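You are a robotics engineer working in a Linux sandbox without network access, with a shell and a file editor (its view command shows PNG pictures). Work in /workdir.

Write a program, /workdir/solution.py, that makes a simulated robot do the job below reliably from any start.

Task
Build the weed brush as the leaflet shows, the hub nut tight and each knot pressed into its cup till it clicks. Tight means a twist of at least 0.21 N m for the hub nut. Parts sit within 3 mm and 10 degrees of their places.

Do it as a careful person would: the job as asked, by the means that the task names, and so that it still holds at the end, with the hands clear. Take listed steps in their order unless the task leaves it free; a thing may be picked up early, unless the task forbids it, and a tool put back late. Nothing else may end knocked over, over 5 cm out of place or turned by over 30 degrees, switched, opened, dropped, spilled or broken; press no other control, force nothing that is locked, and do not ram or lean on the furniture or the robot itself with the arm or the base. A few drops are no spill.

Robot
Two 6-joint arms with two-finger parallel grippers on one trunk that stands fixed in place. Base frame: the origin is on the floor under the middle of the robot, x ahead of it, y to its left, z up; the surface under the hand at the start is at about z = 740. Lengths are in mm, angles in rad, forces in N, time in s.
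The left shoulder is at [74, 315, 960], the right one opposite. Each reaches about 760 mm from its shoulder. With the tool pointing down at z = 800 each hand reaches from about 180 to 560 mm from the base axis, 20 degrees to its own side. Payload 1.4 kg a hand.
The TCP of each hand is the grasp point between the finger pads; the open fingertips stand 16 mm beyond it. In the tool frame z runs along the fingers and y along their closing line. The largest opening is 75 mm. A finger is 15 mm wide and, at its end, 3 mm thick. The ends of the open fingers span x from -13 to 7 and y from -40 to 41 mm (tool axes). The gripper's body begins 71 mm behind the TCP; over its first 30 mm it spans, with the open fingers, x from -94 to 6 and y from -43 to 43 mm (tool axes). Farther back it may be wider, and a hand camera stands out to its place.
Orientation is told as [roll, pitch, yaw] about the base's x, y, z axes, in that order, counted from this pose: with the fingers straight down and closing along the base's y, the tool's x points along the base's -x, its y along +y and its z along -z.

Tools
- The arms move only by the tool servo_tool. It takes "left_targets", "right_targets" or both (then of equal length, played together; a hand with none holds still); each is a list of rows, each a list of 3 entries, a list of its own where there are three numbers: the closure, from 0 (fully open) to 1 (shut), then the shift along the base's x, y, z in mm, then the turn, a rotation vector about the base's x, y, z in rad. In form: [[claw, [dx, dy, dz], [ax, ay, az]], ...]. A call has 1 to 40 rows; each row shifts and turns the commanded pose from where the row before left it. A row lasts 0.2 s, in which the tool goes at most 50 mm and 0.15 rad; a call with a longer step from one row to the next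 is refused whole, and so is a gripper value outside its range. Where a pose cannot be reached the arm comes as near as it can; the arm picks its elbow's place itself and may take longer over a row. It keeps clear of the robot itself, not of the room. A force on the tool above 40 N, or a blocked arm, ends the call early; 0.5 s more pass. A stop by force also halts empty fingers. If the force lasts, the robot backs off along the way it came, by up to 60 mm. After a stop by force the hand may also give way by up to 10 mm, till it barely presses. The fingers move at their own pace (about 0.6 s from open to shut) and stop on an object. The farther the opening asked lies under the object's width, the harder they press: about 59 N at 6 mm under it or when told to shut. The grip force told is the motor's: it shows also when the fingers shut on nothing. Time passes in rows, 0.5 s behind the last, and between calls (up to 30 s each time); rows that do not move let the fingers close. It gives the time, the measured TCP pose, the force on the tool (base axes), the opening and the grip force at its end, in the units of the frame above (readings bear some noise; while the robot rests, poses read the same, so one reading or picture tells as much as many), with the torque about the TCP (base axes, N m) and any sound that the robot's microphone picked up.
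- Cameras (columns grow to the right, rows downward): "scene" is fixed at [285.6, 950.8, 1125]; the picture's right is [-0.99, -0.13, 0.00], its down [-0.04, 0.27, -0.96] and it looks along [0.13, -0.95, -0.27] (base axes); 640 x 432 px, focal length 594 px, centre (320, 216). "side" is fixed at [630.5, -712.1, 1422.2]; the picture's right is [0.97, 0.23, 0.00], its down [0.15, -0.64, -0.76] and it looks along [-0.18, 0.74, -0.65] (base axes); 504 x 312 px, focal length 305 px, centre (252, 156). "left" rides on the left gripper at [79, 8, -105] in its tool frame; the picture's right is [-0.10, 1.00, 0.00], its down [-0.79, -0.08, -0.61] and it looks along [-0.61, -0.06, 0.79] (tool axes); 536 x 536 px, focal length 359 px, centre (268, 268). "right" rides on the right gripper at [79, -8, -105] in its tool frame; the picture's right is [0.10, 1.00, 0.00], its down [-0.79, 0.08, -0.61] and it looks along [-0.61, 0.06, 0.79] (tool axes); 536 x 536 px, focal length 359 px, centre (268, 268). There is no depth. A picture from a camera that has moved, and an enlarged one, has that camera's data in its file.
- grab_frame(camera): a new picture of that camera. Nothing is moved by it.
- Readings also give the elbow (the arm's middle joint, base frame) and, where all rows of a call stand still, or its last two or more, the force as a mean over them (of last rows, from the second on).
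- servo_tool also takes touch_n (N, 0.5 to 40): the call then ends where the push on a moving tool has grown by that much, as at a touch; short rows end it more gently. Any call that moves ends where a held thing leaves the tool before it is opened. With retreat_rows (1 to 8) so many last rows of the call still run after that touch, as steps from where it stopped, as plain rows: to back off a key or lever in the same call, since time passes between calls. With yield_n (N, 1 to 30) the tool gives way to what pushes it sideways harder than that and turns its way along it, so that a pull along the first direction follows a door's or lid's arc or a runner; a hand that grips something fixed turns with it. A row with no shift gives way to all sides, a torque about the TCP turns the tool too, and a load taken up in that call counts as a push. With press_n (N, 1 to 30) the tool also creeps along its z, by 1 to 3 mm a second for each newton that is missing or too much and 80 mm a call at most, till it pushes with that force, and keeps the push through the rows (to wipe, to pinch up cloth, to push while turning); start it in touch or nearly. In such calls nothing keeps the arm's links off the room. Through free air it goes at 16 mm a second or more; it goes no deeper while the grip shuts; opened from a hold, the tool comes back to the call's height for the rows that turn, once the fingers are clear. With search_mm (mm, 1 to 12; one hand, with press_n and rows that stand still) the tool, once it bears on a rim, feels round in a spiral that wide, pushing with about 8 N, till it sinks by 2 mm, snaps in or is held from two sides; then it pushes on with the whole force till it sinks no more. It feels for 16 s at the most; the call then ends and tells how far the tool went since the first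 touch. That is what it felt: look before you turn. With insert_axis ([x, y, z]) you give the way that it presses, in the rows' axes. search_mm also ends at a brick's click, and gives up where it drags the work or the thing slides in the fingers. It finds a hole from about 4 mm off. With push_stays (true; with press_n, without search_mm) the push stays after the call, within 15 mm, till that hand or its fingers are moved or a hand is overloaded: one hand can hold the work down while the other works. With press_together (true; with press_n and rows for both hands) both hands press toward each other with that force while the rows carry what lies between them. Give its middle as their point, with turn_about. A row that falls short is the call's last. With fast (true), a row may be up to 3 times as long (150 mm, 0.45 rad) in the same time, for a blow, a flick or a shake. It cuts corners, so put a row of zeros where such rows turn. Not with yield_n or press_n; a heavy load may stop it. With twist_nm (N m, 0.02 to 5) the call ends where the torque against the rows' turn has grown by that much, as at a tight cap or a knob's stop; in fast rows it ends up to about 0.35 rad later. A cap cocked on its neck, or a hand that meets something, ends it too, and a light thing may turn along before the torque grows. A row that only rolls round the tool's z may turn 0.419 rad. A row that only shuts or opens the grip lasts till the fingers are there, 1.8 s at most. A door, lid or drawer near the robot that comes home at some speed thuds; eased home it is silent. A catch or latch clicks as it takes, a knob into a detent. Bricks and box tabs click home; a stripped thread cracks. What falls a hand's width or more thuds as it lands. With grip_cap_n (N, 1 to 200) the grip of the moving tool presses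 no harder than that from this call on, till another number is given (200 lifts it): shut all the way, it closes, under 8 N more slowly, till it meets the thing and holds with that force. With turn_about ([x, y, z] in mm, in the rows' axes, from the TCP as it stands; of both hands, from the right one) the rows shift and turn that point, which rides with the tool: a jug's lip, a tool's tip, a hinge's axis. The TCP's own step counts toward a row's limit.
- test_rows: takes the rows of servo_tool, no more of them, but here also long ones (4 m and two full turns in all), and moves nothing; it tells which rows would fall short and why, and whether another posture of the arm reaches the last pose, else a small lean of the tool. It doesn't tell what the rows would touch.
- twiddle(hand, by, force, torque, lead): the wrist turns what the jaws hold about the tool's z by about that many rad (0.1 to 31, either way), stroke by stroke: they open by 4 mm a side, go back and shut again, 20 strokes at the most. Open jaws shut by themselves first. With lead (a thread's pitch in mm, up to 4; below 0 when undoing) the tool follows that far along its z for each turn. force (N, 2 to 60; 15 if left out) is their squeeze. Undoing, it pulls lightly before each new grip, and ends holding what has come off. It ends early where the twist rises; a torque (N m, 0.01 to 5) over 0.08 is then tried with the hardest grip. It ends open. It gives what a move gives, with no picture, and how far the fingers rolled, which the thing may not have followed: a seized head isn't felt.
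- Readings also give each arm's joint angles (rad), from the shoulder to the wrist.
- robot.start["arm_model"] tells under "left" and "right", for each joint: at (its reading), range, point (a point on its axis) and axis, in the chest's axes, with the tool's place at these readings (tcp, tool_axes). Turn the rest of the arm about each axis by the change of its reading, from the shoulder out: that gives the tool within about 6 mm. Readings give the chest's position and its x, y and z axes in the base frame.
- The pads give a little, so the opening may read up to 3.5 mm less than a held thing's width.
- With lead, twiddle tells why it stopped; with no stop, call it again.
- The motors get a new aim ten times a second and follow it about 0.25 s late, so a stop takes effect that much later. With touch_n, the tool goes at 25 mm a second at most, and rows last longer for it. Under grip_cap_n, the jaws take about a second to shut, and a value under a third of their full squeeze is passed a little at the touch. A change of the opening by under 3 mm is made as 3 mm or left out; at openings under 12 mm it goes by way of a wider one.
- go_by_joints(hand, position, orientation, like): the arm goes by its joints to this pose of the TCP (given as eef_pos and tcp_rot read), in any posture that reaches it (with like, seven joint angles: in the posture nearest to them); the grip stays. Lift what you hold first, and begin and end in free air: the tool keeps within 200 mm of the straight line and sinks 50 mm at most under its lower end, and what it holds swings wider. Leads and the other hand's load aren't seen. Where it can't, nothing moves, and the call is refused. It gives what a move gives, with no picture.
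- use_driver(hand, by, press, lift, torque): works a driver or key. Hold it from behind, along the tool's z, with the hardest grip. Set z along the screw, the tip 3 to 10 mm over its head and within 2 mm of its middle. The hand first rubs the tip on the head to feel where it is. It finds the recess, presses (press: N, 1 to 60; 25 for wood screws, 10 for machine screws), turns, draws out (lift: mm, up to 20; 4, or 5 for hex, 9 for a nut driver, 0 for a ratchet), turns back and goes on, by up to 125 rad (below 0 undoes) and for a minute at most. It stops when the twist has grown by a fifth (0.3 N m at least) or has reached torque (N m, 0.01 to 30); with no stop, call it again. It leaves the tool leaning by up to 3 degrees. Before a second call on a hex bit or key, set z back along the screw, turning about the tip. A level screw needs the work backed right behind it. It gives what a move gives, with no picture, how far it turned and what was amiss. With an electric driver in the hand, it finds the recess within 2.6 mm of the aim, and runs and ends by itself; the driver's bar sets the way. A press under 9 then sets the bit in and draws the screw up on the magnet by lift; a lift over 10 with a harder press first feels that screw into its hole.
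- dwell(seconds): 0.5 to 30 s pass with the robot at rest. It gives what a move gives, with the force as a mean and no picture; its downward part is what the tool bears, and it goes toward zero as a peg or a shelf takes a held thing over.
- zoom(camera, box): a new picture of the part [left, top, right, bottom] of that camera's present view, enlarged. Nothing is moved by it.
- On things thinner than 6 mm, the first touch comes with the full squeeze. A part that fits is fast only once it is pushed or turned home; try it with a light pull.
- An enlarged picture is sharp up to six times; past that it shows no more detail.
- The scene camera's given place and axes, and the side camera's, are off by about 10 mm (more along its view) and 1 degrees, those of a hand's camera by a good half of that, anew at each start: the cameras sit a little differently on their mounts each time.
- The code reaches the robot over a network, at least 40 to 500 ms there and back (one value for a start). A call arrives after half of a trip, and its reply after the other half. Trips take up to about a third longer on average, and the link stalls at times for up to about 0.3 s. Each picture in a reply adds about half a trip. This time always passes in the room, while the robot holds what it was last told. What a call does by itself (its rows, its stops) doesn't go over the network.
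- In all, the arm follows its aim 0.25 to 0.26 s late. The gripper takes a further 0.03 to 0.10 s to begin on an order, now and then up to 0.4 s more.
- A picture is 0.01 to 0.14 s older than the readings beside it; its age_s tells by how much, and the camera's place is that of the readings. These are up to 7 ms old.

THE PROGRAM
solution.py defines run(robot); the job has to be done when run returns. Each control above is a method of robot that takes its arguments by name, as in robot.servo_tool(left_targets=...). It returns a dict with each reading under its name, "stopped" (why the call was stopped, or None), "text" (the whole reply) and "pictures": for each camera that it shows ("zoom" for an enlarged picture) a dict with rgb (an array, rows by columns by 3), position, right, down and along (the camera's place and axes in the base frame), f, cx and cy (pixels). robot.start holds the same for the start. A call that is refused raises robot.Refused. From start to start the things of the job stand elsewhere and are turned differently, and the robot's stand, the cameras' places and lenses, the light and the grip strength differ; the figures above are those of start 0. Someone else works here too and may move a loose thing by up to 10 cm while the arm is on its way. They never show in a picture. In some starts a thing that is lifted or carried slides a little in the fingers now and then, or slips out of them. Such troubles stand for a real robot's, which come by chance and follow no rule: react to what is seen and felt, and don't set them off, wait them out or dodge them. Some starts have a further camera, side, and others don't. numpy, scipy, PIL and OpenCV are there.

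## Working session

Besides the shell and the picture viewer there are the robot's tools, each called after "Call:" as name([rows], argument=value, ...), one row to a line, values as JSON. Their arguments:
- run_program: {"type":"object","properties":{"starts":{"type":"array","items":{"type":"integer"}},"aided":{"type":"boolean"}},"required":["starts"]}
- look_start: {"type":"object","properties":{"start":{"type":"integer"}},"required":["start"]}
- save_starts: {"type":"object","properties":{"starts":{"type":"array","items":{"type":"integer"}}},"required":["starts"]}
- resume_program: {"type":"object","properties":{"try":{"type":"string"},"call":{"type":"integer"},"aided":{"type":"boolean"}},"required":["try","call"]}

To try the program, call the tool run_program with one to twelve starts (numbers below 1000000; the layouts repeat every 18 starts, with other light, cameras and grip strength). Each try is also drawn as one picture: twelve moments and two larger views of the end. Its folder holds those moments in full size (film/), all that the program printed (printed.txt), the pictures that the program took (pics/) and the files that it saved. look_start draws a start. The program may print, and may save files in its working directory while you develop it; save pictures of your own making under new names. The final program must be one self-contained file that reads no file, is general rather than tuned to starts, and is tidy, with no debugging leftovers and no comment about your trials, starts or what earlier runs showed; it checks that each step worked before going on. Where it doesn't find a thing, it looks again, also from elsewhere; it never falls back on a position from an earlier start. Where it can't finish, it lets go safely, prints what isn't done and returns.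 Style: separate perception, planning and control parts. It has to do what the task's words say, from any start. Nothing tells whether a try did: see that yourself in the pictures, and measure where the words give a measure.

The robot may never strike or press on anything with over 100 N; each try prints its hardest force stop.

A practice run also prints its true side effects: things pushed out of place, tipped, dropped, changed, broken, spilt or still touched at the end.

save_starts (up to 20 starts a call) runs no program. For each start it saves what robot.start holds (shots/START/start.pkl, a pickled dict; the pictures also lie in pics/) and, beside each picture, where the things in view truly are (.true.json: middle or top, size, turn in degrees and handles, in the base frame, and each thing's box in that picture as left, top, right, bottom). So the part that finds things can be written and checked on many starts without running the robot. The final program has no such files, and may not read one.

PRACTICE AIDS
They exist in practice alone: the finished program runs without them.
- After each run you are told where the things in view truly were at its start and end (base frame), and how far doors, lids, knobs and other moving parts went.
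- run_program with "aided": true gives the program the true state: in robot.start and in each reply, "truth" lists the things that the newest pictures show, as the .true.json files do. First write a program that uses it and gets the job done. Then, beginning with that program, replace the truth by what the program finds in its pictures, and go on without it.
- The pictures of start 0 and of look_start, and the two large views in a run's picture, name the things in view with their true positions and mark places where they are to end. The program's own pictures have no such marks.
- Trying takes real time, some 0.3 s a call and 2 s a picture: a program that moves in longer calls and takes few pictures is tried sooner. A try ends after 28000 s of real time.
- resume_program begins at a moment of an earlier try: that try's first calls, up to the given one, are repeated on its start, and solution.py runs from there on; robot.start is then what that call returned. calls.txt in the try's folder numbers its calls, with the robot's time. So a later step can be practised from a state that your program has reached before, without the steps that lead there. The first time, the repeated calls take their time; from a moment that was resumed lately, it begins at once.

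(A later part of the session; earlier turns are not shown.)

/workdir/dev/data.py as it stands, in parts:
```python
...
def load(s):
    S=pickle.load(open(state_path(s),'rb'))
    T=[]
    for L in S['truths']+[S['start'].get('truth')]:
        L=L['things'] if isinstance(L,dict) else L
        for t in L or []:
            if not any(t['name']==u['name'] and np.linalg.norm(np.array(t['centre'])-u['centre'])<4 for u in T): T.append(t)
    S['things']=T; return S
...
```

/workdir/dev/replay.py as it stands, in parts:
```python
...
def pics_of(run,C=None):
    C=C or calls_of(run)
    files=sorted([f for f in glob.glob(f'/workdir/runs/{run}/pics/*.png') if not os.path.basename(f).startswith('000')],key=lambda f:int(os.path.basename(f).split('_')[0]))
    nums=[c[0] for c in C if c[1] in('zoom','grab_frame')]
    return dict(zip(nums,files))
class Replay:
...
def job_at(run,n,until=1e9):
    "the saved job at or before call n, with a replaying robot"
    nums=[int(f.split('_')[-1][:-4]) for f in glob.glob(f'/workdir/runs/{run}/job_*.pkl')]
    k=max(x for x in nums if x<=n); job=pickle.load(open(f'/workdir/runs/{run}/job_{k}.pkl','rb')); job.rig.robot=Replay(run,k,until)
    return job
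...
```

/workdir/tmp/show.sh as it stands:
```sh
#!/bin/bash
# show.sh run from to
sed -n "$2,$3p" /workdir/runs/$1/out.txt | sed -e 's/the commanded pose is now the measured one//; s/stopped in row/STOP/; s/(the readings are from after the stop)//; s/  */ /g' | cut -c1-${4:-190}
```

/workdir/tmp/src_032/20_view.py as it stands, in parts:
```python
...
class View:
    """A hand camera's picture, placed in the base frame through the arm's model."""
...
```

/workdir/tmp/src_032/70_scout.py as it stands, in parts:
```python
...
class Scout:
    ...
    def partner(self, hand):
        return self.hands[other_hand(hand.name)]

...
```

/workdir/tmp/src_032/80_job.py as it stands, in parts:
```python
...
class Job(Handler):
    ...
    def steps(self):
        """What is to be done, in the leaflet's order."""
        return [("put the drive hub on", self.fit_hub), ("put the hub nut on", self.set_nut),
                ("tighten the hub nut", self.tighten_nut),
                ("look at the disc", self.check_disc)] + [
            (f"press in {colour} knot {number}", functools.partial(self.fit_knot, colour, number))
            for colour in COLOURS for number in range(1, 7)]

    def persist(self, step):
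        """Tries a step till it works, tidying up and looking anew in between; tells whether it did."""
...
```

View /workdir/tmp/a.png

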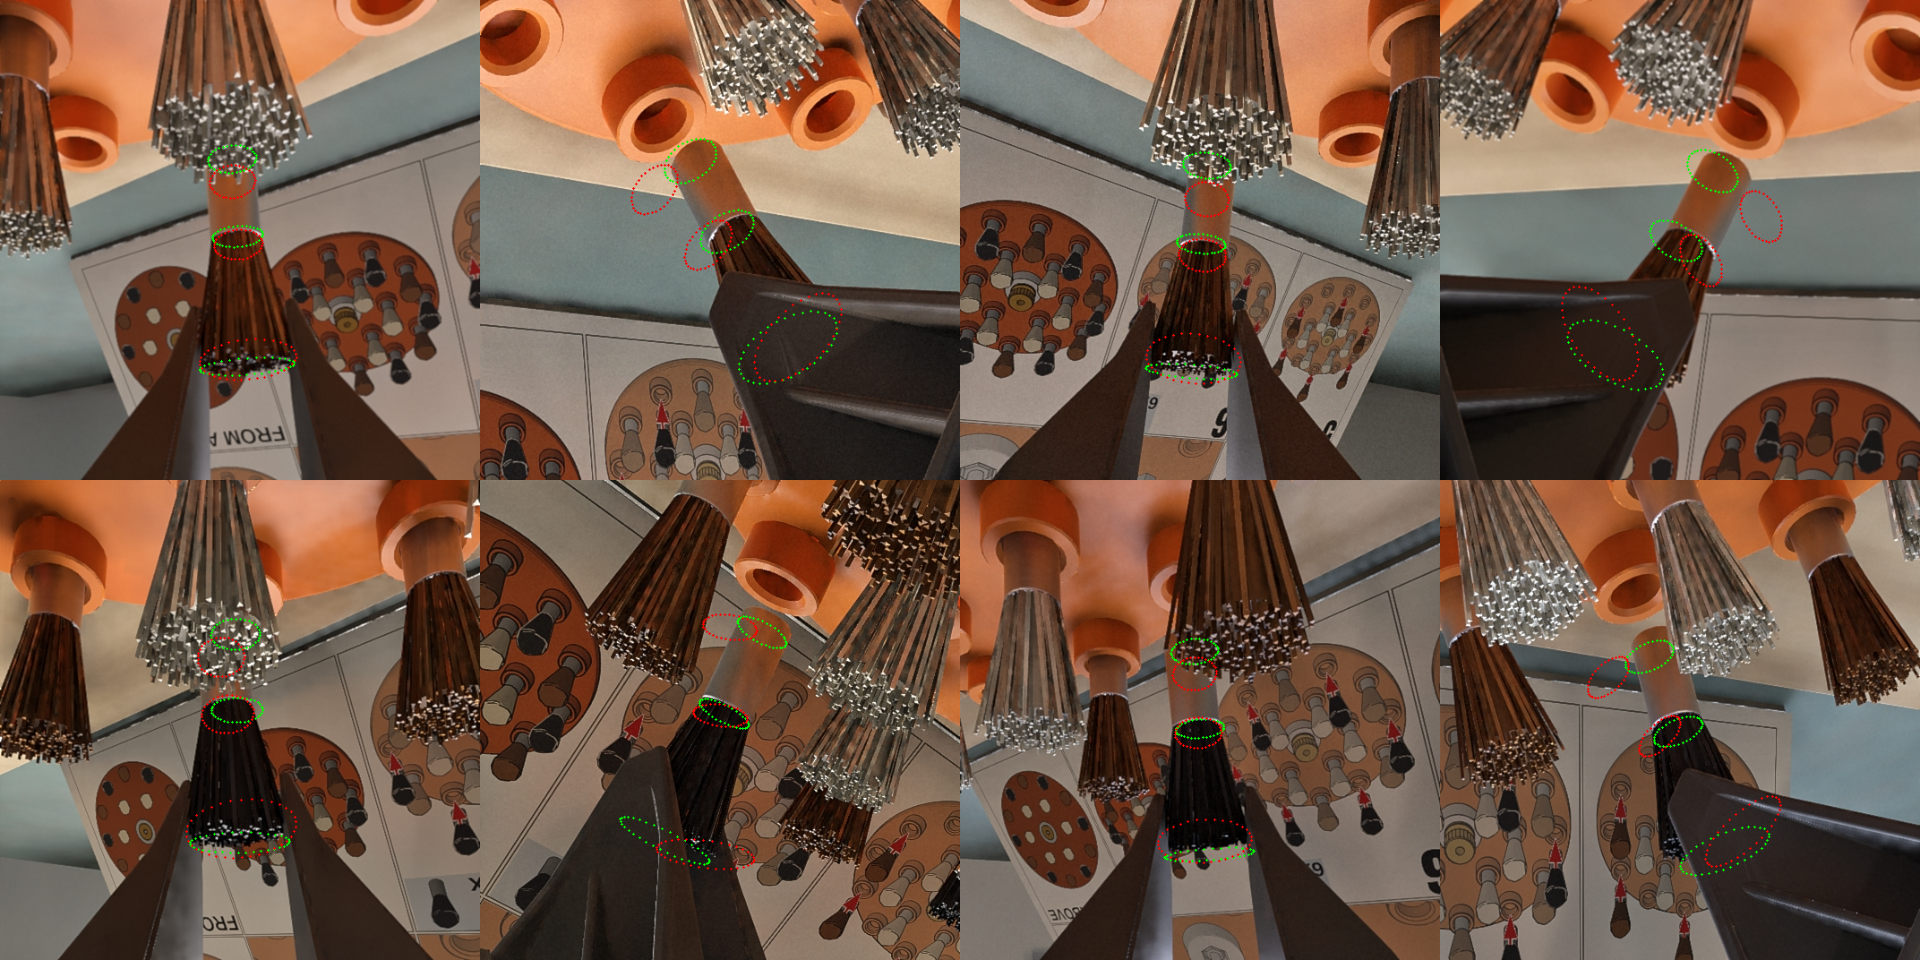

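```bash
cd /workdir; cat >> dev/devtools.py <<'E'

# ---- recorded perception cases
import weakref
def record_cases(R,path):
    "pickles the inputs of the perception steps; pictures are stored by call number"
    known={}
    init=View.__init__
    def made(self,picture,*a):
        init(self,picture,*a); self.call=R.n; known[id(self.rgb)]=(weakref.ref(self.rgb),R.n)
    View.__init__=made
    class P(pickle.Pickler):
        def persistent_id(s,o):
            if isinstance(o,np.ndarray) and o.ndim==3 and id(o) in known and known[id(o)][0]() is o: return known[id(o)][1]
    def rec(kind,**k):
        with open(path,'ab') as o: P(o).dump(dict(kind=kind,n=R.n,truth=R.truth,**k))
    def wrap(cls,name,before):
        f=getattr(cls,name)
        def g(*a,**k): before(*a,**k); return f(*a,**k)
        setattr(cls,name,g)
    wrap(Handler,'sight_held',lambda j,h,views,*a,**k:rec('held',hand=h.name,held=h.held,tool=h.tool,opening=h.opening,seat=h.seat,views=views,bench=j.bench,models=j.models,other=(j.partner(h).tool,j.partner(h).opening)))
    wrap(lib,'disc_motion',lambda v,b,hiding,reach:rec('disc',view=v,bench=b,hiding=hiding))
    wrap(lib,'review',lambda b,views,spots:rec('review',bench=b,views=views,spots=spots.astype(np.float32) if len(spots)<20000 else None))
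class Lazy:
    def __init__(s,path): s.path=path
def cases_of(run,kinds=None,load=True):
    "yields the recorded cases of a run"
    from replay import pics_of
    from PIL import Image
    pics=pics_of(run); path=f'/workdir/runs/{run}/cases.pkl'
    if not os.path.exists(path): path=f'/workdir/tmp/cases_{run}.pkl'
    class U(pickle.Unpickler):
        def persistent_load(s,n): return Lazy(pics[n])
    with open(path,'rb') as f:
        while True:
            try: c=U(f).load()
            except (EOFError,pickle.UnpicklingError): return
            if kinds and c['kind'] not in kinds: continue
            c['run']=run
            if load: loaded(c)
            yield c
def loaded(c):
    from PIL import Image
    for v in c.get('views') or [c['view']]:
        if isinstance(v.rgb,Lazy): v.path=v.rgb.path; v.rgb=np.array(Image.open(v.path).convert('RGB'))
    return c
E
cat > tmp/mkcases.py <<'E'
from replay import *
import devtools
run=sys.argv[1]; path=f'/workdir/tmp/cases_{run}.pkl'
if os.path.exists(path): os.remove(path)
nums=sorted(int(f.split('_')[-1][:-4]) for f in glob.glob(f'/workdir/runs/{run}/job_*.pkl'))
R=Replay(run,0); record_cases(R,path); so=sys.stdout; sys.stdout=open(os.devnull,'w')
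for k in nums:
    job=pickle.load(open(f'/workdir/runs/{run}/job_{k}.pkl','rb')); job.rig.robot=R; R.n=k; R.until=min(k+160,max(R.C))
    try:
        if job.step<22: job.persist(job.steps()[job.step][1])
    except Done: pass
    except Exception as e: print(run,k,repr(e),file=so)
print(run,'done',file=so)
E
mkdir -p tmp/old032; cp dev/*.py tmp/old032/
cat > tmp/mk.sh <<'E'
cd /workdir
for s in "$@"; do PYTHONPATH=/workdir/tmp/old032 python3 - 032_start$s < <(sed -e 's/^from replay/import sys; sys.path.insert(0,"\/workdir\/tmp\/old032"); import lib\nfrom replay/' tmp/mkcases.py); done
E
(nohup bash tmp/mk.sh 44 45 54 55 56 > tmp/mk1.log 2>&1 &) ; (nohup bash tmp/mk.sh 57 58 60 64 88 > tmp/mk2.log 2>&1 &); sleep 45; ls -la tmp/cases*; cat tmp/mk?.log
```

```text
Traceback (most recent call last):
  File "<stdin>", line 1, in <module>
  File "/workdir/tmp/old032/lib.py", line 11, in <module>
    import cv2
ModuleNotFoundError: No module named 'cv2'
Traceback (most recent call last):
  File "<stdin>", line 1, in <module>
  File "/workdir/tmp/old032/lib.py", line 11, in <module>
    import cv2
ModuleNotFoundError: No module named 'cv2'
Traceback (most recent call last):
  File "<stdin>", line 1, in <module>
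  File "/workdir/tmp/old032/lib.py", line 11, in <module>
    import cv2
ModuleNotFoundError: No module named 'cv2'
Traceback (most recent call last):
  File "<stdin>", line 1, in <module>
  File "/workdir/tmp/old032/lib.py", line 11, in <module>
    import cv2
ModuleNotFoundError: No module named 'cv2'
Traceback (most recent call last):
  File "<stdin>", line 1, in <module>
  File "/workdir/tmp/old032/lib.py", line 11, in <module>
    import cv2
ModuleNotFoundError: No module named 'cv2'
Traceback (most recent call last):
  File "<stdin>", line 1, in <module>
  File "/workdir/tmp/old032/lib.py", line 11, in <module>
    import cv2
ModuleNotFoundError: No module named 'cv2'
Traceback (most recent call last):
  File "<stdin>", line 1, in <module>
  File "/workdir/tmp/old032/lib.py", line 11, in <module>
    import cv2
ModuleNotFoundError: No module named 'cv2'
Traceback (most recent call last):
  File "<stdin>", line 1, in <module>
  File "/workdir/tmp/old032/lib.py", line 11, in <module>
    import cv2
ModuleNotFoundError: No module named 'cv2'
Traceback (most recent call last):
  File "<stdin>", line 1, in <module>
  File "/workdir/tmp/old032/lib.py", line 11, in <module>
    import cv2
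ModuleNotFoundError: No module named 'cv2'
Traceback (most recent call last):
  File "<stdin>", line 1, in <module>
  File "/workdir/tmp/old032/lib.py", line 11, in <module>
    import cv2
ModuleNotFoundError: No module named 'cv2'ls: cannot access 'tmp/cases*': No such file or directory
```

```bash
cd /workdir; tmp/show.sh 032_start44 318 362 200 | grep -v " off \["; echo ......; tmp/show.sh 032_start55 835 905 200 | grep -v " off \["
```

```text
 #218 t=539.3 r[9] p=[501.6, 11.0, 823.2] F=[1.5, -0.4, -0.8] Mz=-0.08 w=22.4 
 #219 t=540.7 r[2] p=[501.6, 11.1, 823.2] F=[-0.8, -0.3, 0.1] Mz=-0.02 w=34.6 
 #220 t=542.4 r[4] p=[484.0, -1.4, 861.4] F=[1.8, 1.3, 0.4] Mz=0.0 w=34.6 
SAVED job_220 t=542.4 cpu=44 rss=288 clock=17:25
===== 6 press in white knot 3
PICK right white knot [ 475.43 -326.64 758.75] [-0.97 0.21 0.09] seat 11.5 angle -85 open 26.0 cost 0.0
 #221 t=546.8 l[10] p=[276.5, 397.7, 984.9] F=[-1.4, -2.0, -1.1] Mz=-0.01 w=74.6 
 #222 t=550.5 r[14] p=[491.5, -328.5, 833.2] F=[-0.7, -1.0, -0.9] Mz=-0.02 w=34.6 
 #223 zoom right
 seen white knot [ 475.8 -327.39 758.75] ax=[-0.97 0.21 0.09] tilt=84.8 | ERR [-0. -0.4 0.4] tilt=85 yaw=-85.0 white knot q 0.75 open 26.0 cost 0.0
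 #224 t=553.0 r[4] p=[492.7, -332.0, 793.9] F=[-3.1, 0.2, 1.5] Mz=-0.04 w=25.7 
 #225 t=554.5 r[3] p=[492.0, -334.7, 782.8] F=[-1.3, -0.1, 0.8] Mz=0.0 w=25.7 
 #226 t=556.1 r[4] p=[491.5, -331.1, 765.3] F=[-4.6, -0.5, 1.0] Mz=0.02 w=25.7 
 #227 t=557.6 r[2] p=[491.2, -331.2, 765.1] F=[0.2, -0.1, 0.8] Mz=0.01 w=12.9 
 take True 12.9 part in tool [-1.99 0.32 8.7 ] [ 1. -0.01 -0.09]
 #228 t=559.1 r[3] p=[492.3, -331.7, 781.7] F=[-0.5, 0.2, -0.8] Mz=0.03 w=12.9 
PASS from right to seat 52.0
 #229 t=562.7 r[11] p=[334.6, -83.4, 884.0] F=[2.7, 0.8, -0.8] Mz=0.02 w=12.5 
 #231 t=567.5 l[18] p=[292.2, -6.5, 925.7] F=[1.4, 0.4, 1.0] Mz=0.01 w=44.6 
 #232 zoom left
 inhand q 0.72 dfoot [-0.92 -1.04 3.69] dtop [ -4.11 5.98 -27.35] white knot [326.85 -67.8 871.62] ax=[-0.43 0.9 -0.02] tilt=91.3 | ERR [-0.9 0.2 -1.8] tilt=91 yaw=-159.0 white knot
 #233 t=573.2 l[26] p=[290.6, -6.8, 885.6] F=[-0.1, 0.1, 0.1] Mz=0.02 w=44.6 ['left hand out of reach, approached as far as the arm can: row 20 (row 20: joint 4 at its end (1 is at the shoulder); shor
!!! the left hand was stopped: it cannot go as far ['hand_over', 'close_in', 'slide_round', 'line', 'trace', 'follow', 'play']
Trouble: the left hand was stopped: it cannot go as far.
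LAY right white knot
 #234 t=578.8 l[22] p=[278.9, 399.5, 979.4] F=[-1.2, 0.0, -0.7] Mz=-0.02 w=44.6 
 #235 t=581.1 r[7] p=[413.8, -244.0, 817.0] F=[-1.3, 0.2, 0.4] Mz=0.0 w=12.5 
 #236 t=582.8 r[4] p=[412.5, -247.0, 791.8] F=[-0.3, -0.3, 0.5] Mz=-0.02 w=12.5 
 #237 t=584.8 r[6] p=[412.8, -245.6, 776.3] F=[-0.4, 0.6, 2.4] Mz=0.02 w=12.5 
 #238 t=586.1 r[2] p=[412.4, -247.0, 776.9] F=[-0.1, -0.3, 0.0] Mz=0.02 w=12.5 
 #239 t=587.5 r[2] p=[412.4, -247.1, 776.9] F=[-0.6, 0.5, -0.3] Mz=0.02 w=23.8 
 #240 t=589.2 r[4] p=[431.7, -261.6, 816.1] F=[-2.6, 1.4, 0.5] Mz=0.01 w=23.8 
 #241 t=591.9 r[9] p=[277.4, -405.3, 977.6] F=[1.5, -0.8, 0.0] Mz=0.0 w=23.8 
 #242 t=595.9 l[16] p=[422.0, 47.2, 935.8] F=[-1.9, 0.7, -0.9] Mz=0.0 w=74.6 
 #243 zoom left
 DISC_TURN 1
 disc (array([456.1, 28.8]), 1.61) []
PICK right white knot [377.02 181.03 758.75] [0.89 0.45 0.09] seat 11.5 angle 110 open 26.0 cost 0.1
......
 #510 zoom right
 inhand q 0.56 dfoot [ 0.68 0.39 -0.07] dtop [-1.57 0.54 0.46] brown knot [390.02 -67.44 881.14] ax=[ 0.19 -0.23 0.95] tilt=17.7 | ERR [ 0.2 -0.4 0.7] tilt=19 yaw=162.0 brown knot
 #511 t=1018.2 r[5] p=[392.8, -68.4, 940.8] F=[1.5, 0.4, 1.1] Mz=0.0 w=43.9 
 #512 t=1019.4 r[3] p=[394.2, -66.3, 930.3] F=[0.7, -0.4, 0.5] Mz=0.03 w=43.9 
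 #513 t=1020.9 r[4] p=[392.3, -64.3, 918.6] F=[-1.1, -1.3, 2.9] Mz=0.07 w=43.9 
 #514 t=1021.7 r[1] p=[392.5, -64.4, 916.5] F=[1.1, -1.7, 3.5] Mz=0.08 w=43.9 ['the left forearm leant on something, up to 4 N']
 #515 t=1022.7 r[2] p=[392.5, -64.4, 916.5] F=[0.2, -0.5, 3.2] Mz=0.07 w=43.9 
 #516 t=1024.3 r[5] p=[397.3, -75.6, 966.1] F=[-0.7, 0.1, -1.5] Mz=-0.02 w=43.9 
 #517 zoom right
 inhand q 0.52 dfoot [-0.8 0.94 0.32] dtop [0.77 2.4 0.32] brown knot [387.25 -63.04 875.46] ax=[ 0.23 -0.23 0.95] tilt=18.9 | ERR [-0.6 1. 1.1] tilt=21 yaw=163.0 brown knot
 #518 t=1026.1 r[4] p=[392.0, -62.4, 932.1] F=[-2.5, -0.7, -0.4] Mz=0.0 w=43.9 
 #519 t=1027.3 r[3] p=[392.9, -61.4, 925.8] F=[0.1, -0.5, 1.7] Mz=0.0 w=43.9 
 #520 t=1028.8 r[4] p=[391.2, -57.4, 914.2] F=[2.8, -0.7, 1.8] Mz=0.03 w=43.9 ['the left forearm leant on something, up to 5 N']
 #521 t=1029.6 r[1] p=[392.3, -59.1, 911.8] F=[3.8, -0.3, 4.8] Mz=-0.05 w=43.9 ['the left forearm leant on something, up to 5 N']
 #522 t=1030.6 r[2] p=[392.2, -59.2, 911.4] F=[1.0, -1.4, 4.9] Mz=0.05 w=43.9 ['the left forearm leant on something, up to 5 N']
 #523 t=1032.3 r[5] p=[396.1, -73.7, 959.4] F=[-3.3, -1.9, -2.5] Mz=0.03 w=43.9 
!!! the right hand did not get hold of the brown knot ['<module>', 'run', 'whole', 'go_on', 'persist', 'fit_knot', 'hand_over']
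Trouble: the right hand did not get hold of the brown knot.
LAY left brown knot
 #524 t=1036.0 r[11] p=[274.4, -404.3, 981.6] F=[0.5, -0.4, -0.1] Mz=0.0 w=43.9 
 #525 t=1039.7 l[15] p=[370.0, 146.1, 813.3] F=[-1.0, 0.0, 0.4] Mz=-0.04 w=12.7 
 #526 t=1041.1 l[4] p=[367.8, 154.2, 781.6] F=[-1.0, 0.0, 0.9] Mz=-0.02 w=12.7 
 #527 t=1042.9 l[6] p=[368.6, 151.0, 768.8] F=[-1.1, 0.6, 3.9] Mz=0.04 w=12.7 
 #528 t=1044.1 l[3] p=[370.7, 150.6, 770.9] F=[0.4, 0.6, -0.8] Mz=-0.02 w=12.7 
 #529 t=1045.3 l[2] p=[370.0, 153.9, 772.2] F=[0.8, 0.2, 0.3] Mz=0.06 w=23.8 
 #530 t=1046.7 l[4] p=[372.0, 151.2, 814.9] F=[-0.9, 0.8, -0.3] Mz=-0.01 w=23.8 
 #531 t=1049.9 l[13] p=[466.3, 33.2, 949.0] F=[-1.0, 0.3, -0.2] Mz=-0.03 w=74.9 
 #532 zoom left
 DISC_TURN 0
 disc (array([505.6, 27.7]), -0.42) []
PICK left brown knot [392.83 159.39 763.31] [1. 0. 0.09] seat 11.5 angle 85 open 26.0 cost 0.0
 #533 t=1055.0 l[14] p=[368.8, 192.5, 851.8] F=[0.2, 0.1, 0.1] Mz=-0.02 w=36.0 
 #534 zoom left
 #535 t=1057.6 l[9] p=[371.4, 151.4, 839.1] F=[-0.5, 0.6, -0.8] Mz=-0.01 w=36.0 
 #536 zoom left
 seen brown knot [392.73 168.28 758.75] ax=[1. 0.03 0.09] tilt=84.8 | ERR [ 2.9 0.3 -0.6] tilt=85 yaw=104.0 brown knot q 0.81 open 26.0 cost 0.0
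 #537 t=1059.6 l[4] p=[370.8, 161.5, 792.9] F=[0.1, -0.4, -0.5] Mz=0.0 w=25.9 
 #538 t=1060.6 l[2] p=[370.1, 161.9, 786.0] F=[-0.1, 0.4, 0.9] Mz=-0.01 w=25.9 
 #539 t=1062.1 l[4] p=[370.3, 160.3, 767.9] F=[1.6, -1.0, 0.4] Mz=0.02 w=25.9 
 #540 t=1063.3 l[2] p=[369.6, 159.6, 766.9] F=[0.2, -0.5, 1.4] Mz=0.0 w=12.7 
 take True 12.7 part in tool [-1.18 0.48 8.63] [-1. -0. -0.08]
 #541 t=1064.5 l[3] p=[370.7, 159.4, 785.8] F=[0.7, 0.2, -0.7] Mz=0.02 w=12.7 
PASS from left to seat 52.0
 #542 t=1068.8 l[16] p=[370.5, -68.7, 889.5] F=[-0.7, 0.5, 0.9] Mz=0.01 w=12.7 
 #544 t=1072.6 r[15] p=[397.1, -75.1, 978.2] F=[-0.9, -0.5, 0.0] Mz=0.02 w=43.9 
 #545 zoom right
 inhand q 0.58 dfoot [ 0.34 -1.41 -0.39] dtop [-1.71 3.45 1.1 ] brown knot [389.23 -66.87 881.52] ax=[ 0.2 -0.16 0.97] tilt=14.8 | ERR [-0.6 0.1 1.1] tilt=20 yaw=111.0 brown knot
 #546 t=1074.2 r[4] p=[394.8, -63.8, 951.0] F=[1.2, 0.1, 1.0] Mz=0.01 w=43.9 ['right hand out of reach, approached as far as the arm can: row 3 (row 3: the arm would meet the other arm; short by 6.0 m
!!! the right hand was stopped: it cannot go as far ['hand_over', 'close_in', 'slide_round', 'line', 'trace', 'follow', 'play']
Trouble: the right hand was stopped: it cannot go as far.
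LAY left brown knot
 #547 t=1078.1 r[11] p=[274.7, -408.3, 981.5] F=[2.4, -0.2, 0.2] Mz=-0.04 w=43.9 
 #548 t=1081.7 l[15] p=[429.3, 279.2, 817.0] F=[-1.7, 0.5, -0.6] Mz=-0.02 w=12.7 
 #549 t=1083.1 l[4] p=[428.4, 280.0, 792.8] F=[-1.5, 0.0, -0.9] Mz=0.01 w=12.7 
```

```bash
cd /workdir; cat > tmp/mk.sh <<'E'
cd /workdir
sed -e 's/^from replay/import sys; sys.path.insert(0,"\/workdir\/tmp\/old032"); import lib\nfrom replay/' tmp/mkcases.py > tmp/mkcases_old.py
for s in "$@"; do ./py tmp/mkcases_old.py 032_start$s; done
E
(nohup bash tmp/mk.sh 44 45 54 55 56 > tmp/mk1.log 2>&1 &) ; sleep 2; (nohup bash tmp/mk.sh 57 58 60 64 88 > tmp/mk2.log 2>&1 &); sleep 30; ls -la tmp/cases*; cat tmp/mk?.log; grep -n "leant\|bumped\|touched\|brushed" runs/032_*/out.txt | sed -e 's/p=\[.*w=//' | cut -c1-150 | head -40
```

```text
-rw-r--r-- 1 agent agent 764392 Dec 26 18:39 tmp/cases_032_start44.pkl
-rw-r--r-- 1 agent agent 823021 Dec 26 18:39 tmp/cases_032_start57.pkl
runs/032_start55/out.txt:843:    #514 t=1021.7  r[1] 43.9   ['the left forearm leant on something, up to 4 N']
runs/032_start55/out.txt:854:    #520 t=1028.8  r[4] 43.9   ['the left forearm leant on something, up to 5 N']
runs/032_start55/out.txt:856:    #521 t=1029.6  r[1] 43.9   ['the left forearm leant on something, up to 5 N']
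runs/032_start55/out.txt:858:    #522 t=1030.6  r[2] 43.9   ['the left forearm leant on something, up to 5 N']
```

```bash
cd /workdir; for r in runs/032_*; do grep -ho "\['.*'\]" <(grep "^    #" $r/out.txt); done | sed -e 's/[0-9.]\+/N/g' | cut -c1-160 | sort | uniq -c | sort -rn | head -30
```

```text
    146 ['heard: snap']
      4 ['the left forearm leant on something, up to N N']
      2 ['right hand out of reach, approached as far as the arm can: row N (row N: the arm would meet the other arm; short by N mm and N rad)']
      2 ['heard: thud, thud']
      1 ['left hand out of reach, approached as far as the arm can: row N (row N: the arm is stretched; short by N mm and N rad)']
      1 ['left hand out of reach, approached as far as the arm can: row N (row N: joint N at its end (N is at the shoulder); short by N mm and N rad)']
      1 ['heard: thud, thud, thud']
      1 ['heard: thud']
```

```bash
cd /workdir; tmp/show.sh 032_start45 880 925 220 | grep -v " off \["; grep -n thud runs/032_*/out.txt | cut -c1-220
```

```text
 #541 t=1083.8 r[7] p=[446.0, 123.3, 832.7] F=[0.8, -0.2, 0.9] Mz=-0.01 w=22.8 
 #542 t=1085.9 r[7] p=[445.1, 122.7, 826.7] F=[1.2, 0.7, 1.7] Mz=0.0 w=22.8 
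 #543 t=1087.5 r[5] p=[445.0, 123.0, 825.4] F=[0.2, 0.1, 6.0] Mz=0.01 w=22.8 
 #544 t=1089.7 r[8] p=[444.3, 121.3, 820.3] F=[-0.5, 0.1, 15.4] Mz=0.02 w=22.8 ['heard: snap']
 #545 t=1092.2 r[9] p=[446.8, 123.3, 826.1] F=[1.2, 1.0, -2.1] Mz=-0.06 w=22.8 
 #546 t=1093.4 r[2] p=[446.2, 123.5, 825.3] F=[-0.9, 0.6, -0.4] Mz=0.01 w=34.8 
 #547 t=1094.9 r[4] p=[430.4, 103.8, 860.3] F=[1.0, 2.0, -0.4] Mz=-0.04 w=34.8 
SAVED job_547 t=1094.9 cpu=77 rss=316 clock=17:42
===== 14 press in brown knot 5
PICK left brown knot [ 427.99 -129.35 758.75] [0.98 0.2 0.09] seat 52.0 angle 120 open 36.5 cost 2.0
 #548 t=1100.9 r[17] p=[278.4, -403.5, 983.1] F=[1.1, -0.2, -0.1] Mz=-0.03 w=34.8 
 #549 t=1104.4 l[14] p=[401.7, -107.8, 825.1] F=[-1.4, 1.5, 0.5] Mz=-0.02 w=46.6 
 #550 zoom left
 seen brown knot [ 427.09 -130.19 758.75] ax=[0.98 0.18 0.09] tilt=84.8 | ERR [ 0.3 -0.2 0.4] tilt=85 yaw=118.0 brown knot q 0.88 open 36.5 cost 2.1
 #551 t=1106.4 l[4] p=[427.2, -116.3, 794.9] F=[-0.5, 0.5, 0.7] Mz=0.03 w=36.5 
 #552 t=1107.7 l[3] p=[429.5, -118.8, 789.7] F=[-0.8, 0.2, 1.0] Mz=-0.02 w=36.5 
 #553 t=1109.2 l[4] p=[443.0, -127.2, 778.5] F=[0.8, -1.6, 0.0] Mz=0.01 w=36.5 
 #554 t=1110.2 l[1] p=[444.2, -126.6, 777.4] F=[-1.6, 2.8, 1.4] Mz=-0.03 w=36.5 
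 #555 t=1111.5 l[2] p=[444.9, -125.9, 777.8] F=[-1.0, 0.0, 1.2] Mz=0.02 w=22.6 
 take True 22.6 part in tool [ 5.55 2.62 11.7 ] [-0.86 0.01 0.51]
 #556 t=1112.7 l[3] p=[443.3, -121.7, 789.5] F=[0.0, 0.3, -2.2] Mz=0.0 w=22.6 
PASS from left to seat 11.5
 #557 t=1116.1 l[10] p=[355.4, 62.4, 893.8] F=[-0.3, 0.3, -0.7] Mz=-0.01 w=0.0 STOP 10 (left hand): the held thing left the tool; ['heard: thud, thud, thud']
!!! the brown knot slipped out of the left hand ['persist', 'fit_knot', 'hand_over', 'reach', 'move', 'follow', 'play']
Trouble: the brown knot slipped out of the left hand.
 #558 t=1117.3 l[2] p=[355.4, 62.5, 893.8] F=[-1.5, 0.8, -0.4] Mz=-0.03 w=34.1 
 #559 t=1120.4 l[12] p=[374.4, 97.3, 904.1] F=[-0.4, 1.4, -0.6] Mz=0.03 w=74.9 
 #560 zoom left
 #561 t=1123.6 l[12] p=[365.4, 9.5, 905.2] F=[-0.8, 0.0, 0.7] Mz=-0.03 w=74.9 
 #562 zoom left
 #563 t=1126.5 l[10] p=[291.0, 41.7, 901.8] F=[1.8, -0.6, -1.3] Mz=0.03 w=74.9 
 #564 zoom left
 #565 t=1129.8 l[10] p=[467.3, 42.7, 921.6] F=[-0.5, 0.6, 0.6] Mz=0.07 w=74.9 
 #566 zoom left
 DISC_TURN 0
 disc (array([507.2, 29.1]), 1.54) []
PICK left brown knot [525.72 193.72 758.75] [0.99 0.06 0.09] seat 11.5 angle 110 open 21.0 cost 5.1
 #567 t=1133.9 l[11] p=[474.7, 176.3, 823.7] F=[0.9, -0.9, -0.1] Mz=0.03 w=36.0 
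runs/032_start45/out.txt:910:    #557 t=1116.1  l[10] p=[355.4, 62.4, 893.8] F=[-0.3, 0.3, -0.7] Mz=-0.01 w=0.0  stopped in row 10 (left hand): the held thing left the tool; the commanded pose is now the measured one ['h
runs/032_start55/out.txt:1164:    #713 t=1368.3  l[15] p=[467.7, 31.1, 950.7] F=[-1.1, 0.4, -0.4] Mz=0.0 w=74.6   ['heard: thud, thud']
runs/032_start56/out.txt:846:    #521 t=1105.8  l[4] p=[346.0, 179.8, 844.1] F=[0.6, -1.6, -0.9] Mz=-0.01 w=34.6   ['heard: thud']
runs/032_start64/out.txt:1183:    #739 t=1436.0  l[4] p=[459.4, 345.4, 850.4] F=[1.4, 0.1, -0.4] Mz=0.02 w=35.0   ['heard: thud, thud']
```

```bash
cd /workdir; tmp/show.sh 032_start64 712 776 200 | grep -v " off \["; echo ....;  tmp/show.sh 032_start64 1262 1320 200 | grep -v " off \["
```

```text
===== 12 press in brown knot 3
PICK right brown knot [ 520.37 -220.56 779.5 ] [0. 0. 1.] seat 52.0 angle 35 open 36.5 cost 0.7
 #447 t=897.3 l[16] p=[278.2, 399.3, 983.2] F=[-1.1, -0.1, -0.8] Mz=0.03 w=34.2 
 #448 t=900.2 r[11] p=[478.3, -227.7, 862.6] F=[0.0, 0.6, 0.2] Mz=0.01 w=46.7 
 #449 zoom right
 seen brown knot [ 524. -220.43 779.5 ] ax=[0. 0. 1.] tilt=0.0 | ERR [3.2 0.6 0.1] tilt=0 yaw=-90.0 brown knot q 0.6 open 36.5 cost 0.7
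 #450 t=902.1 r[4] p=[504.5, -224.2, 831.0] F=[-1.8, -0.8, 1.2] Mz=-0.03 w=36.5 
 #451 t=903.3 r[3] p=[510.2, -221.5, 824.3] F=[-0.5, 0.1, 0.6] Mz=0.04 w=36.5 
 #452 t=904.8 r[4] p=[519.1, -220.2, 807.8] F=[-0.1, -0.1, 1.0] Mz=0.02 w=36.5 
 #453 t=906.0 r[2] p=[519.8, -220.7, 808.5] F=[-1.4, 0.2, -0.4] Mz=0.01 w=22.4 
 take True 22.4 part in tool [-0.27 0.35 7.16] [-0.57 0. -0.82]
 #454 t=907.2 r[3] p=[519.1, -221.4, 823.8] F=[-1.0, -0.1, 0.2] Mz=-0.07 w=22.4 
ENTER right [606.88 -58.57 759.5 ] lean 35
 #455 t=909.7 r[9] p=[602.0, -58.2, 849.0] F=[1.0, 0.1, 0.9] Mz=-0.01 w=22.4 
 #456 t=913.8 l[17] p=[550.2, 66.3, 959.3] F=[1.4, -0.1, -0.2] Mz=0.0 w=74.9 
 #457 zoom right
 #458 zoom left
 disc (array([555. , 29.3]), -0.12) []
 disc None []
 inhand q 0.48 dfoot [ 3.94 3.3 -1.23] dtop [ 2.37 0.84 -1.28] brown knot [609.53 -57.39 816.85] ax=[-0.02 -0.04 1. ] tilt=2.4 | ERR [ 4.7 3.6 -1.6] tilt=1 yaw=-76.0 brown knot
 #459 t=916.1 r[4] p=[599.7, -57.0, 845.3] F=[-1.4, -0.2, 0.5] Mz=0.03 w=22.4 
 #460 t=918.1 r[7] p=[599.4, -57.4, 831.4] F=[1.0, -0.3, 1.4] Mz=0.01 w=22.4 
 #461 t=920.2 r[7] p=[599.4, -57.8, 830.4] F=[-0.6, -0.5, 3.8] Mz=-0.01 w=22.4 
 #462 t=921.8 r[5] p=[602.5, -56.5, 829.2] F=[-2.2, -0.9, 5.7] Mz=0.0 w=22.4 
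 #463 t=924.6 r[8] p=[613.2, -51.9, 831.4] F=[-0.3, 0.1, -0.2] Mz=-0.03 w=22.4 STOP 8 (right hand): the arm was blocked; 
 #464 t=928.1 r[12] p=[619.7, -50.2, 826.3] F=[-1.1, -0.9, -0.1] Mz=-0.01 w=22.0 STOP 12 (right hand): the arm was blocked; 
 #465 t=931.8 r[13] p=[626.3, -47.1, 824.8] F=[-3.2, -1.8, 0.3] Mz=0.0 w=22.0 STOP 13 (right hand): the arm was blocked; 
 #466 t=935.7 r[14] p=[636.9, -41.3, 824.4] F=[-2.8, -0.8, 1.0] Mz=-0.04 w=22.0 STOP 14 (right hand): the arm was blocked; 
 #467 t=938.0 r[8] p=[600.3, -59.6, 829.5] F=[0.9, 0.3, -0.3] Mz=0.02 w=22.0 
!!! the brown knot does not click ['_run_code', '<module>', 'run', 'whole', 'go_on', 'persist', 'fit_knot', 'press_home']
Trouble: the brown knot does not click.
 #469 t=939.8 r[5] p=[589.2, -64.4, 844.2] F=[2.6, 0.7, -0.4] Mz=-0.01 w=22.0 
LAY right brown knot
 #470 t=943.1 l[13] p=[273.5, 396.5, 979.8] F=[-1.5, -2.0, -1.4] Mz=0.02 w=74.9 
 #471 t=945.9 r[11] p=[452.2, -221.2, 848.6] F=[0.1, 0.2, -0.6] Mz=-0.05 w=22.0 
 #472 t=947.4 r[4] p=[453.0, -222.4, 824.6] F=[-0.6, -0.3, 0.6] Mz=0.01 w=22.0 
 #473 t=949.2 r[6] p=[451.8, -221.0, 805.8] F=[0.2, -0.1, 0.1] Mz=0.01 w=22.0 
 #474 t=950.2 r[2] p=[451.8, -221.0, 805.8] F=[-0.5, -0.6, 0.8] Mz=0.01 w=22.0 
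 #475 t=951.5 r[2] p=[451.0, -221.8, 804.7] F=[0.2, 0.5, 0.3] Mz=-0.01 w=34.2 
 #476 t=952.9 r[4] p=[428.3, -224.2, 843.8] F=[0.7, 0.3, 0.8] Mz=0.03 w=34.2 
 #477 t=955.5 r[10] p=[277.4, -402.5, 978.9] F=[-0.4, 1.2, -0.5] Mz=0.02 w=34.2 
 #478 t=959.6 l[17] p=[510.6, 56.0, 917.6] F=[1.7, -0.4, -0.4] Mz=0.0 w=74.9 
 #479 zoom left
 DISC_TURN 0
 disc (array([555. , 28.6]), -0.26) []
PICK right brown knot [ 459.29 -221.62 776.12] [-0. 0. 1.] seat 52.0 angle 35 open 36.5 cost 0.7
 #480 t=964.1 l[13] p=[275.5, 397.9, 980.7] F=[1.5, 0.4, 1.1] Mz=0.01 w=74.9 
 #481 t=967.4 r[13] p=[401.0, -186.3, 868.2] F=[-0.2, -0.3, 0.8] Mz=0.0 w=46.0 
 #482 zoom right
 #483 t=970.2 r[10] p=[418.3, -227.8, 858.2] F=[0.6, 0.9, -0.1] Mz=-0.08 w=46.0 
 #484 zoom right
!!! the brown knot is no longer where it was ['run', 'whole', 'go_on', 'persist', 'fit_knot', 'pick', 'inspect']
Trouble: the brown knot is no longer where it was.
 #485 t=974.5 r[14] p=[489.5, -171.0, 915.7] F=[-1.4, -1.6, -0.5] Mz=0.01 w=74.9 
....
 #801 t=1541.7 l[16] p=[641.5, 83.0, 838.6] F=[3.1, -1.3, 0.6] Mz=0.01 w=23.2 
 #802 t=1545.8 r[17] p=[547.4, -58.5, 948.9] F=[-0.3, 0.0, -0.2] Mz=0.0 w=74.9 
 #803 zoom left
 #804 zoom right
 disc None []
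 disc None []
 inhand q 0.16 dfoot [ -1.85 -13.96 0.65] dtop [ 2.22 -0.85 -0.95] black knot [642.02 71.11 816.88] ax=[0.08 0.21 0.97] tilt=13.2
 #805 t=1548.1 l[4] p=[641.4, 86.2, 829.0] F=[-0.4, 0.3, -0.1] Mz=0.05 w=23.2 
 #806 t=1549.9 l[6] p=[645.4, 81.4, 825.7] F=[-0.6, 0.4, 1.8] Mz=-0.03 w=23.2 
 #807 t=1552.2 l[8] p=[646.3, 80.6, 824.7] F=[0.5, 0.1, 5.6] Mz=-0.03 w=23.2 
 #808 t=1554.8 l[10] p=[645.1, 82.6, 842.0] F=[0.7, 0.8, -0.6] Mz=-0.04 w=23.2 
 #809 zoom left
 #810 zoom right
 disc None []
 disc None []
 inhand q 0.19 dfoot [13.18 -1.37 -2.45] dtop [ 6.84 -4.39 -2.95] black knot [656.18 75.67 818.76] ax=[-0.12 -0.05 0.99] tilt=7.4
 #811 t=1557.2 l[4] p=[640.0, 83.1, 829.0] F=[-0.4, -0.2, 0.2] Mz=-0.01 w=23.2 
 #812 t=1559.0 l[6] p=[645.2, 81.3, 823.6] F=[-1.6, 1.2, 0.4] Mz=-0.02 w=23.2 
 #813 t=1561.4 l[8] p=[643.4, 83.5, 815.1] F=[-0.4, -0.1, 2.5] Mz=0.02 w=23.2 
 #814 t=1563.0 l[5] p=[643.5, 82.7, 813.7] F=[-1.7, 0.0, 7.1] Mz=0.02 w=23.2 
 #815 t=1566.0 l[9] p=[645.2, 81.3, 815.1] F=[-1.4, 0.9, 3.3] Mz=0.03 w=23.2 STOP 9 (left hand): the arm was blocked; 
 #816 t=1569.7 l[13] p=[645.2, 81.4, 814.5] F=[-2.2, 1.1, 0.5] Mz=-0.02 w=23.2 STOP 13 (left hand): the arm was blocked; 
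 #817 t=1573.1 l[14] p=[645.5, 82.2, 814.0] F=[-3.3, 1.5, -0.1] Mz=-0.01 w=23.2 STOP 14 (left hand): the arm was blocked; 
 #818 t=1576.2 l[15] p=[645.5, 81.9, 812.2] F=[-3.6, 1.3, 1.6] Mz=-0.03 w=23.2 STOP 13 (left hand): the arm was blocked; 
 #819 t=1578.2 l[7] p=[652.5, 79.7, 832.8] F=[0.1, -0.7, -0.5] Mz=0.02 w=23.2 
!!! the black knot does not click ['_run_code', '<module>', 'run', 'whole', 'go_on', 'persist', 'fit_knot', 'press_home']
Trouble: the black knot does not click.
 #821 t=1580.0 l[4] p=[646.7, 84.8, 845.1] F=[-3.7, 1.2, -0.9] Mz=0.0 w=23.2 
LAY left black knot
 #822 t=1583.3 r[13] p=[277.0, -403.8, 980.8] F=[1.8, -0.2, 0.5] Mz=-0.02 w=74.9 
 #823 t=1586.3 l[12] p=[456.0, 336.4, 834.9] F=[0.0, -0.1, 0.6] Mz=0.02 w=23.2 
 #824 t=1587.8 l[4] p=[454.0, 336.6, 814.3] F=[0.3, -0.7, 1.0] Mz=0.0 w=23.2 
 #825 t=1589.8 l[7] p=[465.6, 337.5, 805.6] F=[-0.1, -0.5, 2.0] Mz=0.0 w=23.2 
 #826 t=1591.2 l[4] p=[467.4, 338.0, 807.1] F=[0.6, 0.3, -0.4] Mz=0.0 w=23.2 
 #827 t=1592.3 l[2] p=[468.2, 338.0, 808.1] F=[0.3, -0.3, -0.8] Mz=0.0 w=35.0 
 #828 t=1593.7 l[4] p=[431.5, 335.9, 833.5] F=[0.3, 1.4, -0.9] Mz=0.04 w=35.0 
 #829 t=1598.0 l[18] p=[504.5, 55.3, 918.4] F=[-1.0, -0.7, 1.3] Mz=0.03 w=74.9 
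 #830 zoom left
 DISC_TURN 0
 disc (array([555.8, 29.2]), -0.45) []
PICK left black knot [472.54 338.71 790.18] [-0.06 -0. 1. ] seat 52.0 angle 45 open 36.5 cost 2.3
 #831 t=1603.2 l[16] p=[406.1, 370.6, 863.2] F=[0.6, 0.1, 0.0] Mz=0.01 w=47.1 
 #832 zoom left
 #833 t=1606.0 l[10] p=[418.7, 333.4, 852.7] F=[0.0, 0.8, 0.3] Mz=0.0 w=47.1 
 #834 zoom left
!!! the black knot is no longer where it was ['run', 'whole', 'go_on', 'persist', 'fit_knot', 'pick', 'inspect']
Trouble: the black knot is no longer where it was.
 #835 t=1610.9 l[16] p=[493.2, 377.3, 906.9] F=[-1.4, 0.1, 0.7] Mz=0.01 w=74.9 
```

```bash
cd /workdir; cat tmp/mk?.log; cat > tmp/r3.py <<'E'
import re,glob,numpy as np
np.set_printoptions(precision=1,suppress=True,linewidth=200)
num=lambda s:np.array([float(x) for x in s.split()])
rows=[]
for d in sorted(glob.glob('/workdir/runs/032_*')):
    for l in open(d+'/out.txt'):
        m=re.match(r'PICK (\w+) (.*?) \[(.*?)\] \[(.*?)\] seat (\S+) angle (\S+)',l)
        if m: P=m
        m=re.match(r'  seen (.*?) \[(.*?)\] ax=\[(.*?)\] tilt=(\S+) .*ERR \[(.*?)\] tilt=(\S+) .* q (\S+)',l)
        if m:
            p=num(m[2]); e=num(m[5]); b=np.array([60,300 if P[1]=='left' else -300]); r=(p[:2]-b); R=np.linalg.norm(r); r/=R
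            rows.append((int(d[-2:]),P[1]=='left',float(m[4]),float(P[6]),R,e[:2]@r,r[0]*e[1]-r[1]*e[0],e[2],float(m[7]),float(P[5])))
A=np.array(rows)
S=A[(A[:,2]<5)&(A[:,9]==52)]
for lo,hi in((0,12),(12,22),(22,32),(32,42),(42,60)):
    s=S[(S[:,3]>lo)&(S[:,3]<=hi)]; print('standing lean',lo,hi,len(s),'R',s[:,4].mean().round(),'mean',s[:,5:8].mean(0),'sd',s[:,5:8].std(0),'q',s[:,8].mean().round(2))
for st in np.unique(A[:,0]):
  for h in (1,0):
    s=S[(S[:,0]==st)&(S[:,1]==h)]; print(int(st),'LR'[1-h],' '.join(f'{x[3]:.0f}:({x[5]:.1f},{x[6]:.1f})' for x in s))
L=A[A[:,2]>60]; print('lying',len(L),L[:,5:8].mean(0),L[:,5:8].std(0),np.percentile(np.linalg.norm(L[:,5:7],axis=1),[50,90,97,100]))
E
python3 tmp/r3.py 2>&1 || ./py tmp/r3.py
```

```text
032_start57 done
/workdir/tmp/r3.py:16: RuntimeWarning: Mean of empty slice.
  s=S[(S[:,3]>lo)&(S[:,3]<=hi)]; print('standing lean',lo,hi,len(s),'R',s[:,4].mean().round(),'mean',s[:,5:8].mean(0),'sd',s[:,5:8].std(0),'q',s[:,8].mean().round(2))
numpy/_core/_methods.py:144: RuntimeWarning: invalid value encountered in scalar divide
  ret = ret.dtype.type(ret / rcount)
numpy/_core/_methods.py:136: RuntimeWarning: invalid value encountered in divide
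  ret = um.true_divide(
numpy/_core/_methods.py:222: RuntimeWarning: Degrees of freedom <= 0 for slice
  ret = _var(a, axis=axis, dtype=dtype, out=out, ddof=ddof,
numpy/_core/_methods.py:180: RuntimeWarning: invalid value encountered in divide
  arrmean = um.true_divide(arrmean, div, out=arrmean,
numpy/_core/_methods.py:211: RuntimeWarning: invalid value encountered in divide
  ret = um.true_divide(
standing lean 0 12 0 R nan mean [nan nan nan] sd [nan nan nan] q nan
standing lean 12 22 12 R 354.0 mean [1.7 0.4 0.1] sd [0.5 0.6 0.1] q 0.66
standing lean 22 32 20 R 411.0 mean [ 2.  -0.1  0.1] sd [1.  0.6 0.2] q 0.62
standing lean 32 42 16 R 459.0 mean [ 2.  -0.1  0.1] sd [0.9 0.9 0. ] q 0.62
standing lean 42 60 2 R 412.0 mean [ 2.1 -0.5  0.1] sd [1.2 0.  0. ] q 0.52
44 L 20:(1.0,-0.2) 30:(1.9,-0.3) 15:(1.6,-0.4)
44 R 25:(2.6,0.0) 15:(2.7,0.0)
45 L 25:(1.0,-0.6) 40:(0.7,-0.7) 25:(1.4,-0.3)
45 R 25:(2.8,-0.6)
54 L 25:(1.8,0.3) 30:(2.0,0.4) 40:(2.7,1.2) 40:(3.8,-0.4)
54 R 35:(2.4,0.7)
55 L 30:(1.7,-0.4) 40:(1.2,-0.7) 30:(1.9,-0.5) 40:(1.7,-0.6)
55 R 30:(1.6,-0.2) 25:(2.0,-0.3)
56 L 
56 R 35:(2.2,1.4)
57 L 30:(1.7,-0.7) 20:(1.2,-0.3) 45:(3.2,-0.4) 35:(2.3,-0.5)
57 R 35:(2.4,-0.9)
58 L 
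58 R 20:(1.2,0.9) 25:(1.3,0.6) 30:(2.3,0.7) 15:(1.2,0.3) 25:(1.2,-0.2) 35:(1.2,0.2)
60 L 20:(2.3,0.3) 15:(1.9,1.2) 30:(2.1,1.4) 25:(1.9,0.7)
60 R 20:(1.6,1.1) 15:(2.2,1.6)
64 L 40:(1.0,0.0) 45:(0.9,-0.5) 25:(0.4,-0.3) 35:(1.0,0.1)
64 R 35:(3.3,0.1)
88 L 
88 R 30:(5.3,-0.9) 35:(0.8,1.5) 35:(2.1,-1.3) 20:(2.1,0.2) 40:(3.6,-1.8) 15:(1.7,0.7) 25:(3.2,-0.7)
lying 105 [ 0.2  0.1 -0.1] [1.4 1.  0.5] [1.2 2.5 3.9 6.1]
```

```bash
cd /workdir; cat tmp/stat.py; python3 tmp/stat.py 032; cat tmp/mk?.log
```

```text
import sys,re,glob,collections
for run in sys.argv[1:]:
    t=open(f'runs/{run}/out.txt').read()
    ent=[(b.split('\n')[0],len(re.findall(r'\n  inhand',b.split('PICK')[0]))) for b in t.split('\nENTER')[1:]]
    print(run,'aims',''.join(str(min(n,9)) for _,n in ent),'leans',[int(h.split()[-1]) for h,_ in ent],'passes',t.count('\nPASS'))
032_start57 doneTraceback (most recent call last):
  File "/workdir/tmp/stat.py", line 3, in <module>
    t=open(f'runs/{run}/out.txt').read()
      ~~~~^^^^^^^^^^^^^^^^^^^^^^^
FileNotFoundError: [Errno 2] No such file or directory: 'runs/032/out.txt'
```

```bash
cd /workdir; python3 tmp/stat.py $(cd runs; ls -d 032_*) | cut -c1-200; ls -la tmp/cases*; ps aux | grep mkcases | head -3
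```

```text
032_start44 aims 221113111126611121121 leans [10, 20, 20, 25, 25, 30, 10, 45, 30, 15, 35, 30, 15, 25, 20, 25, 30, 15, 15, 15, 25] passes 20
032_start45 aims 12211111112211 leans [20, 15, 25, 25, 35, 20, 25, 30, 15, 40, 25, 25, 30, 20] passes 11
032_start54 aims 2211112111111221611 leans [15, 25, 25, 30, 35, 25, 25, 20, 40, 40, 40, 45, 45, 45, 30, 40, 30, 35, 5] passes 14
032_start55 aims 122212111111111121111 leans [15, 15, 25, 30, 30, 25, 20, 25, 25, 40, 20, 25, 30, 35, 10, 30, 40, 35, 15, 30, 10] passes 15
032_start56 aims 22211111111161121 leans [10, 15, 30, 25, 25, 20, 30, 10, 35, 15, 15, 40, 40, 30, 20, 20, 30] passes 16
032_start57 aims 11122111211112221521121 leans [20, 20, 20, 20, 30, 30, 36, 20, 20, 10, 25, 45, 25, 45, 30, 25, 20, 35, 40, 15, 20, 20, 25] passes 14
032_start58 aims 2211111111131111111 leans [5, 15, 20, 25, 10, 15, 30, 15, 30, 15, 20, 15, 20, 25, 35, 21, 30, 40, 35] passes 13
032_start60 aims 122111111211111112111 leans [40, 15, 20, 20, 20, 15, 15, 30, 30, 30, 15, 30, 25, 15, 15, 25, 25, 14, 25, 10, 30] passes 16
032_start64 aims 22111211311111111211112 leans [30, 35, 40, 45, 25, 40, 30, 25, 35, 50, 35, 35, 15, 30, 31, 45, 45, 50, 45, 50, 25, 25, 25] passes 20
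032_start88 aims 221211211833211111321 leans [30, 25, 30, 35, 35, 20, 30, 20, 40, 30, 30, 45, 15, 25, 20, 45, 35, 50, 25, 40, 30] passes 13
-rw-r--r-- 1 agent agent 2958950 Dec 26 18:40 tmp/cases_032_start44.pkl
-rw-r--r-- 1 agent agent 2123684 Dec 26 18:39 tmp/cases_032_start57.pkl
-rw-r--r-- 1 agent agent  582815 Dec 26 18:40 tmp/cases_032_start58.pkl
agent    10663  0.0  0.0   4320  2636 ?        S    18:40   0:00 grep mkcases
```

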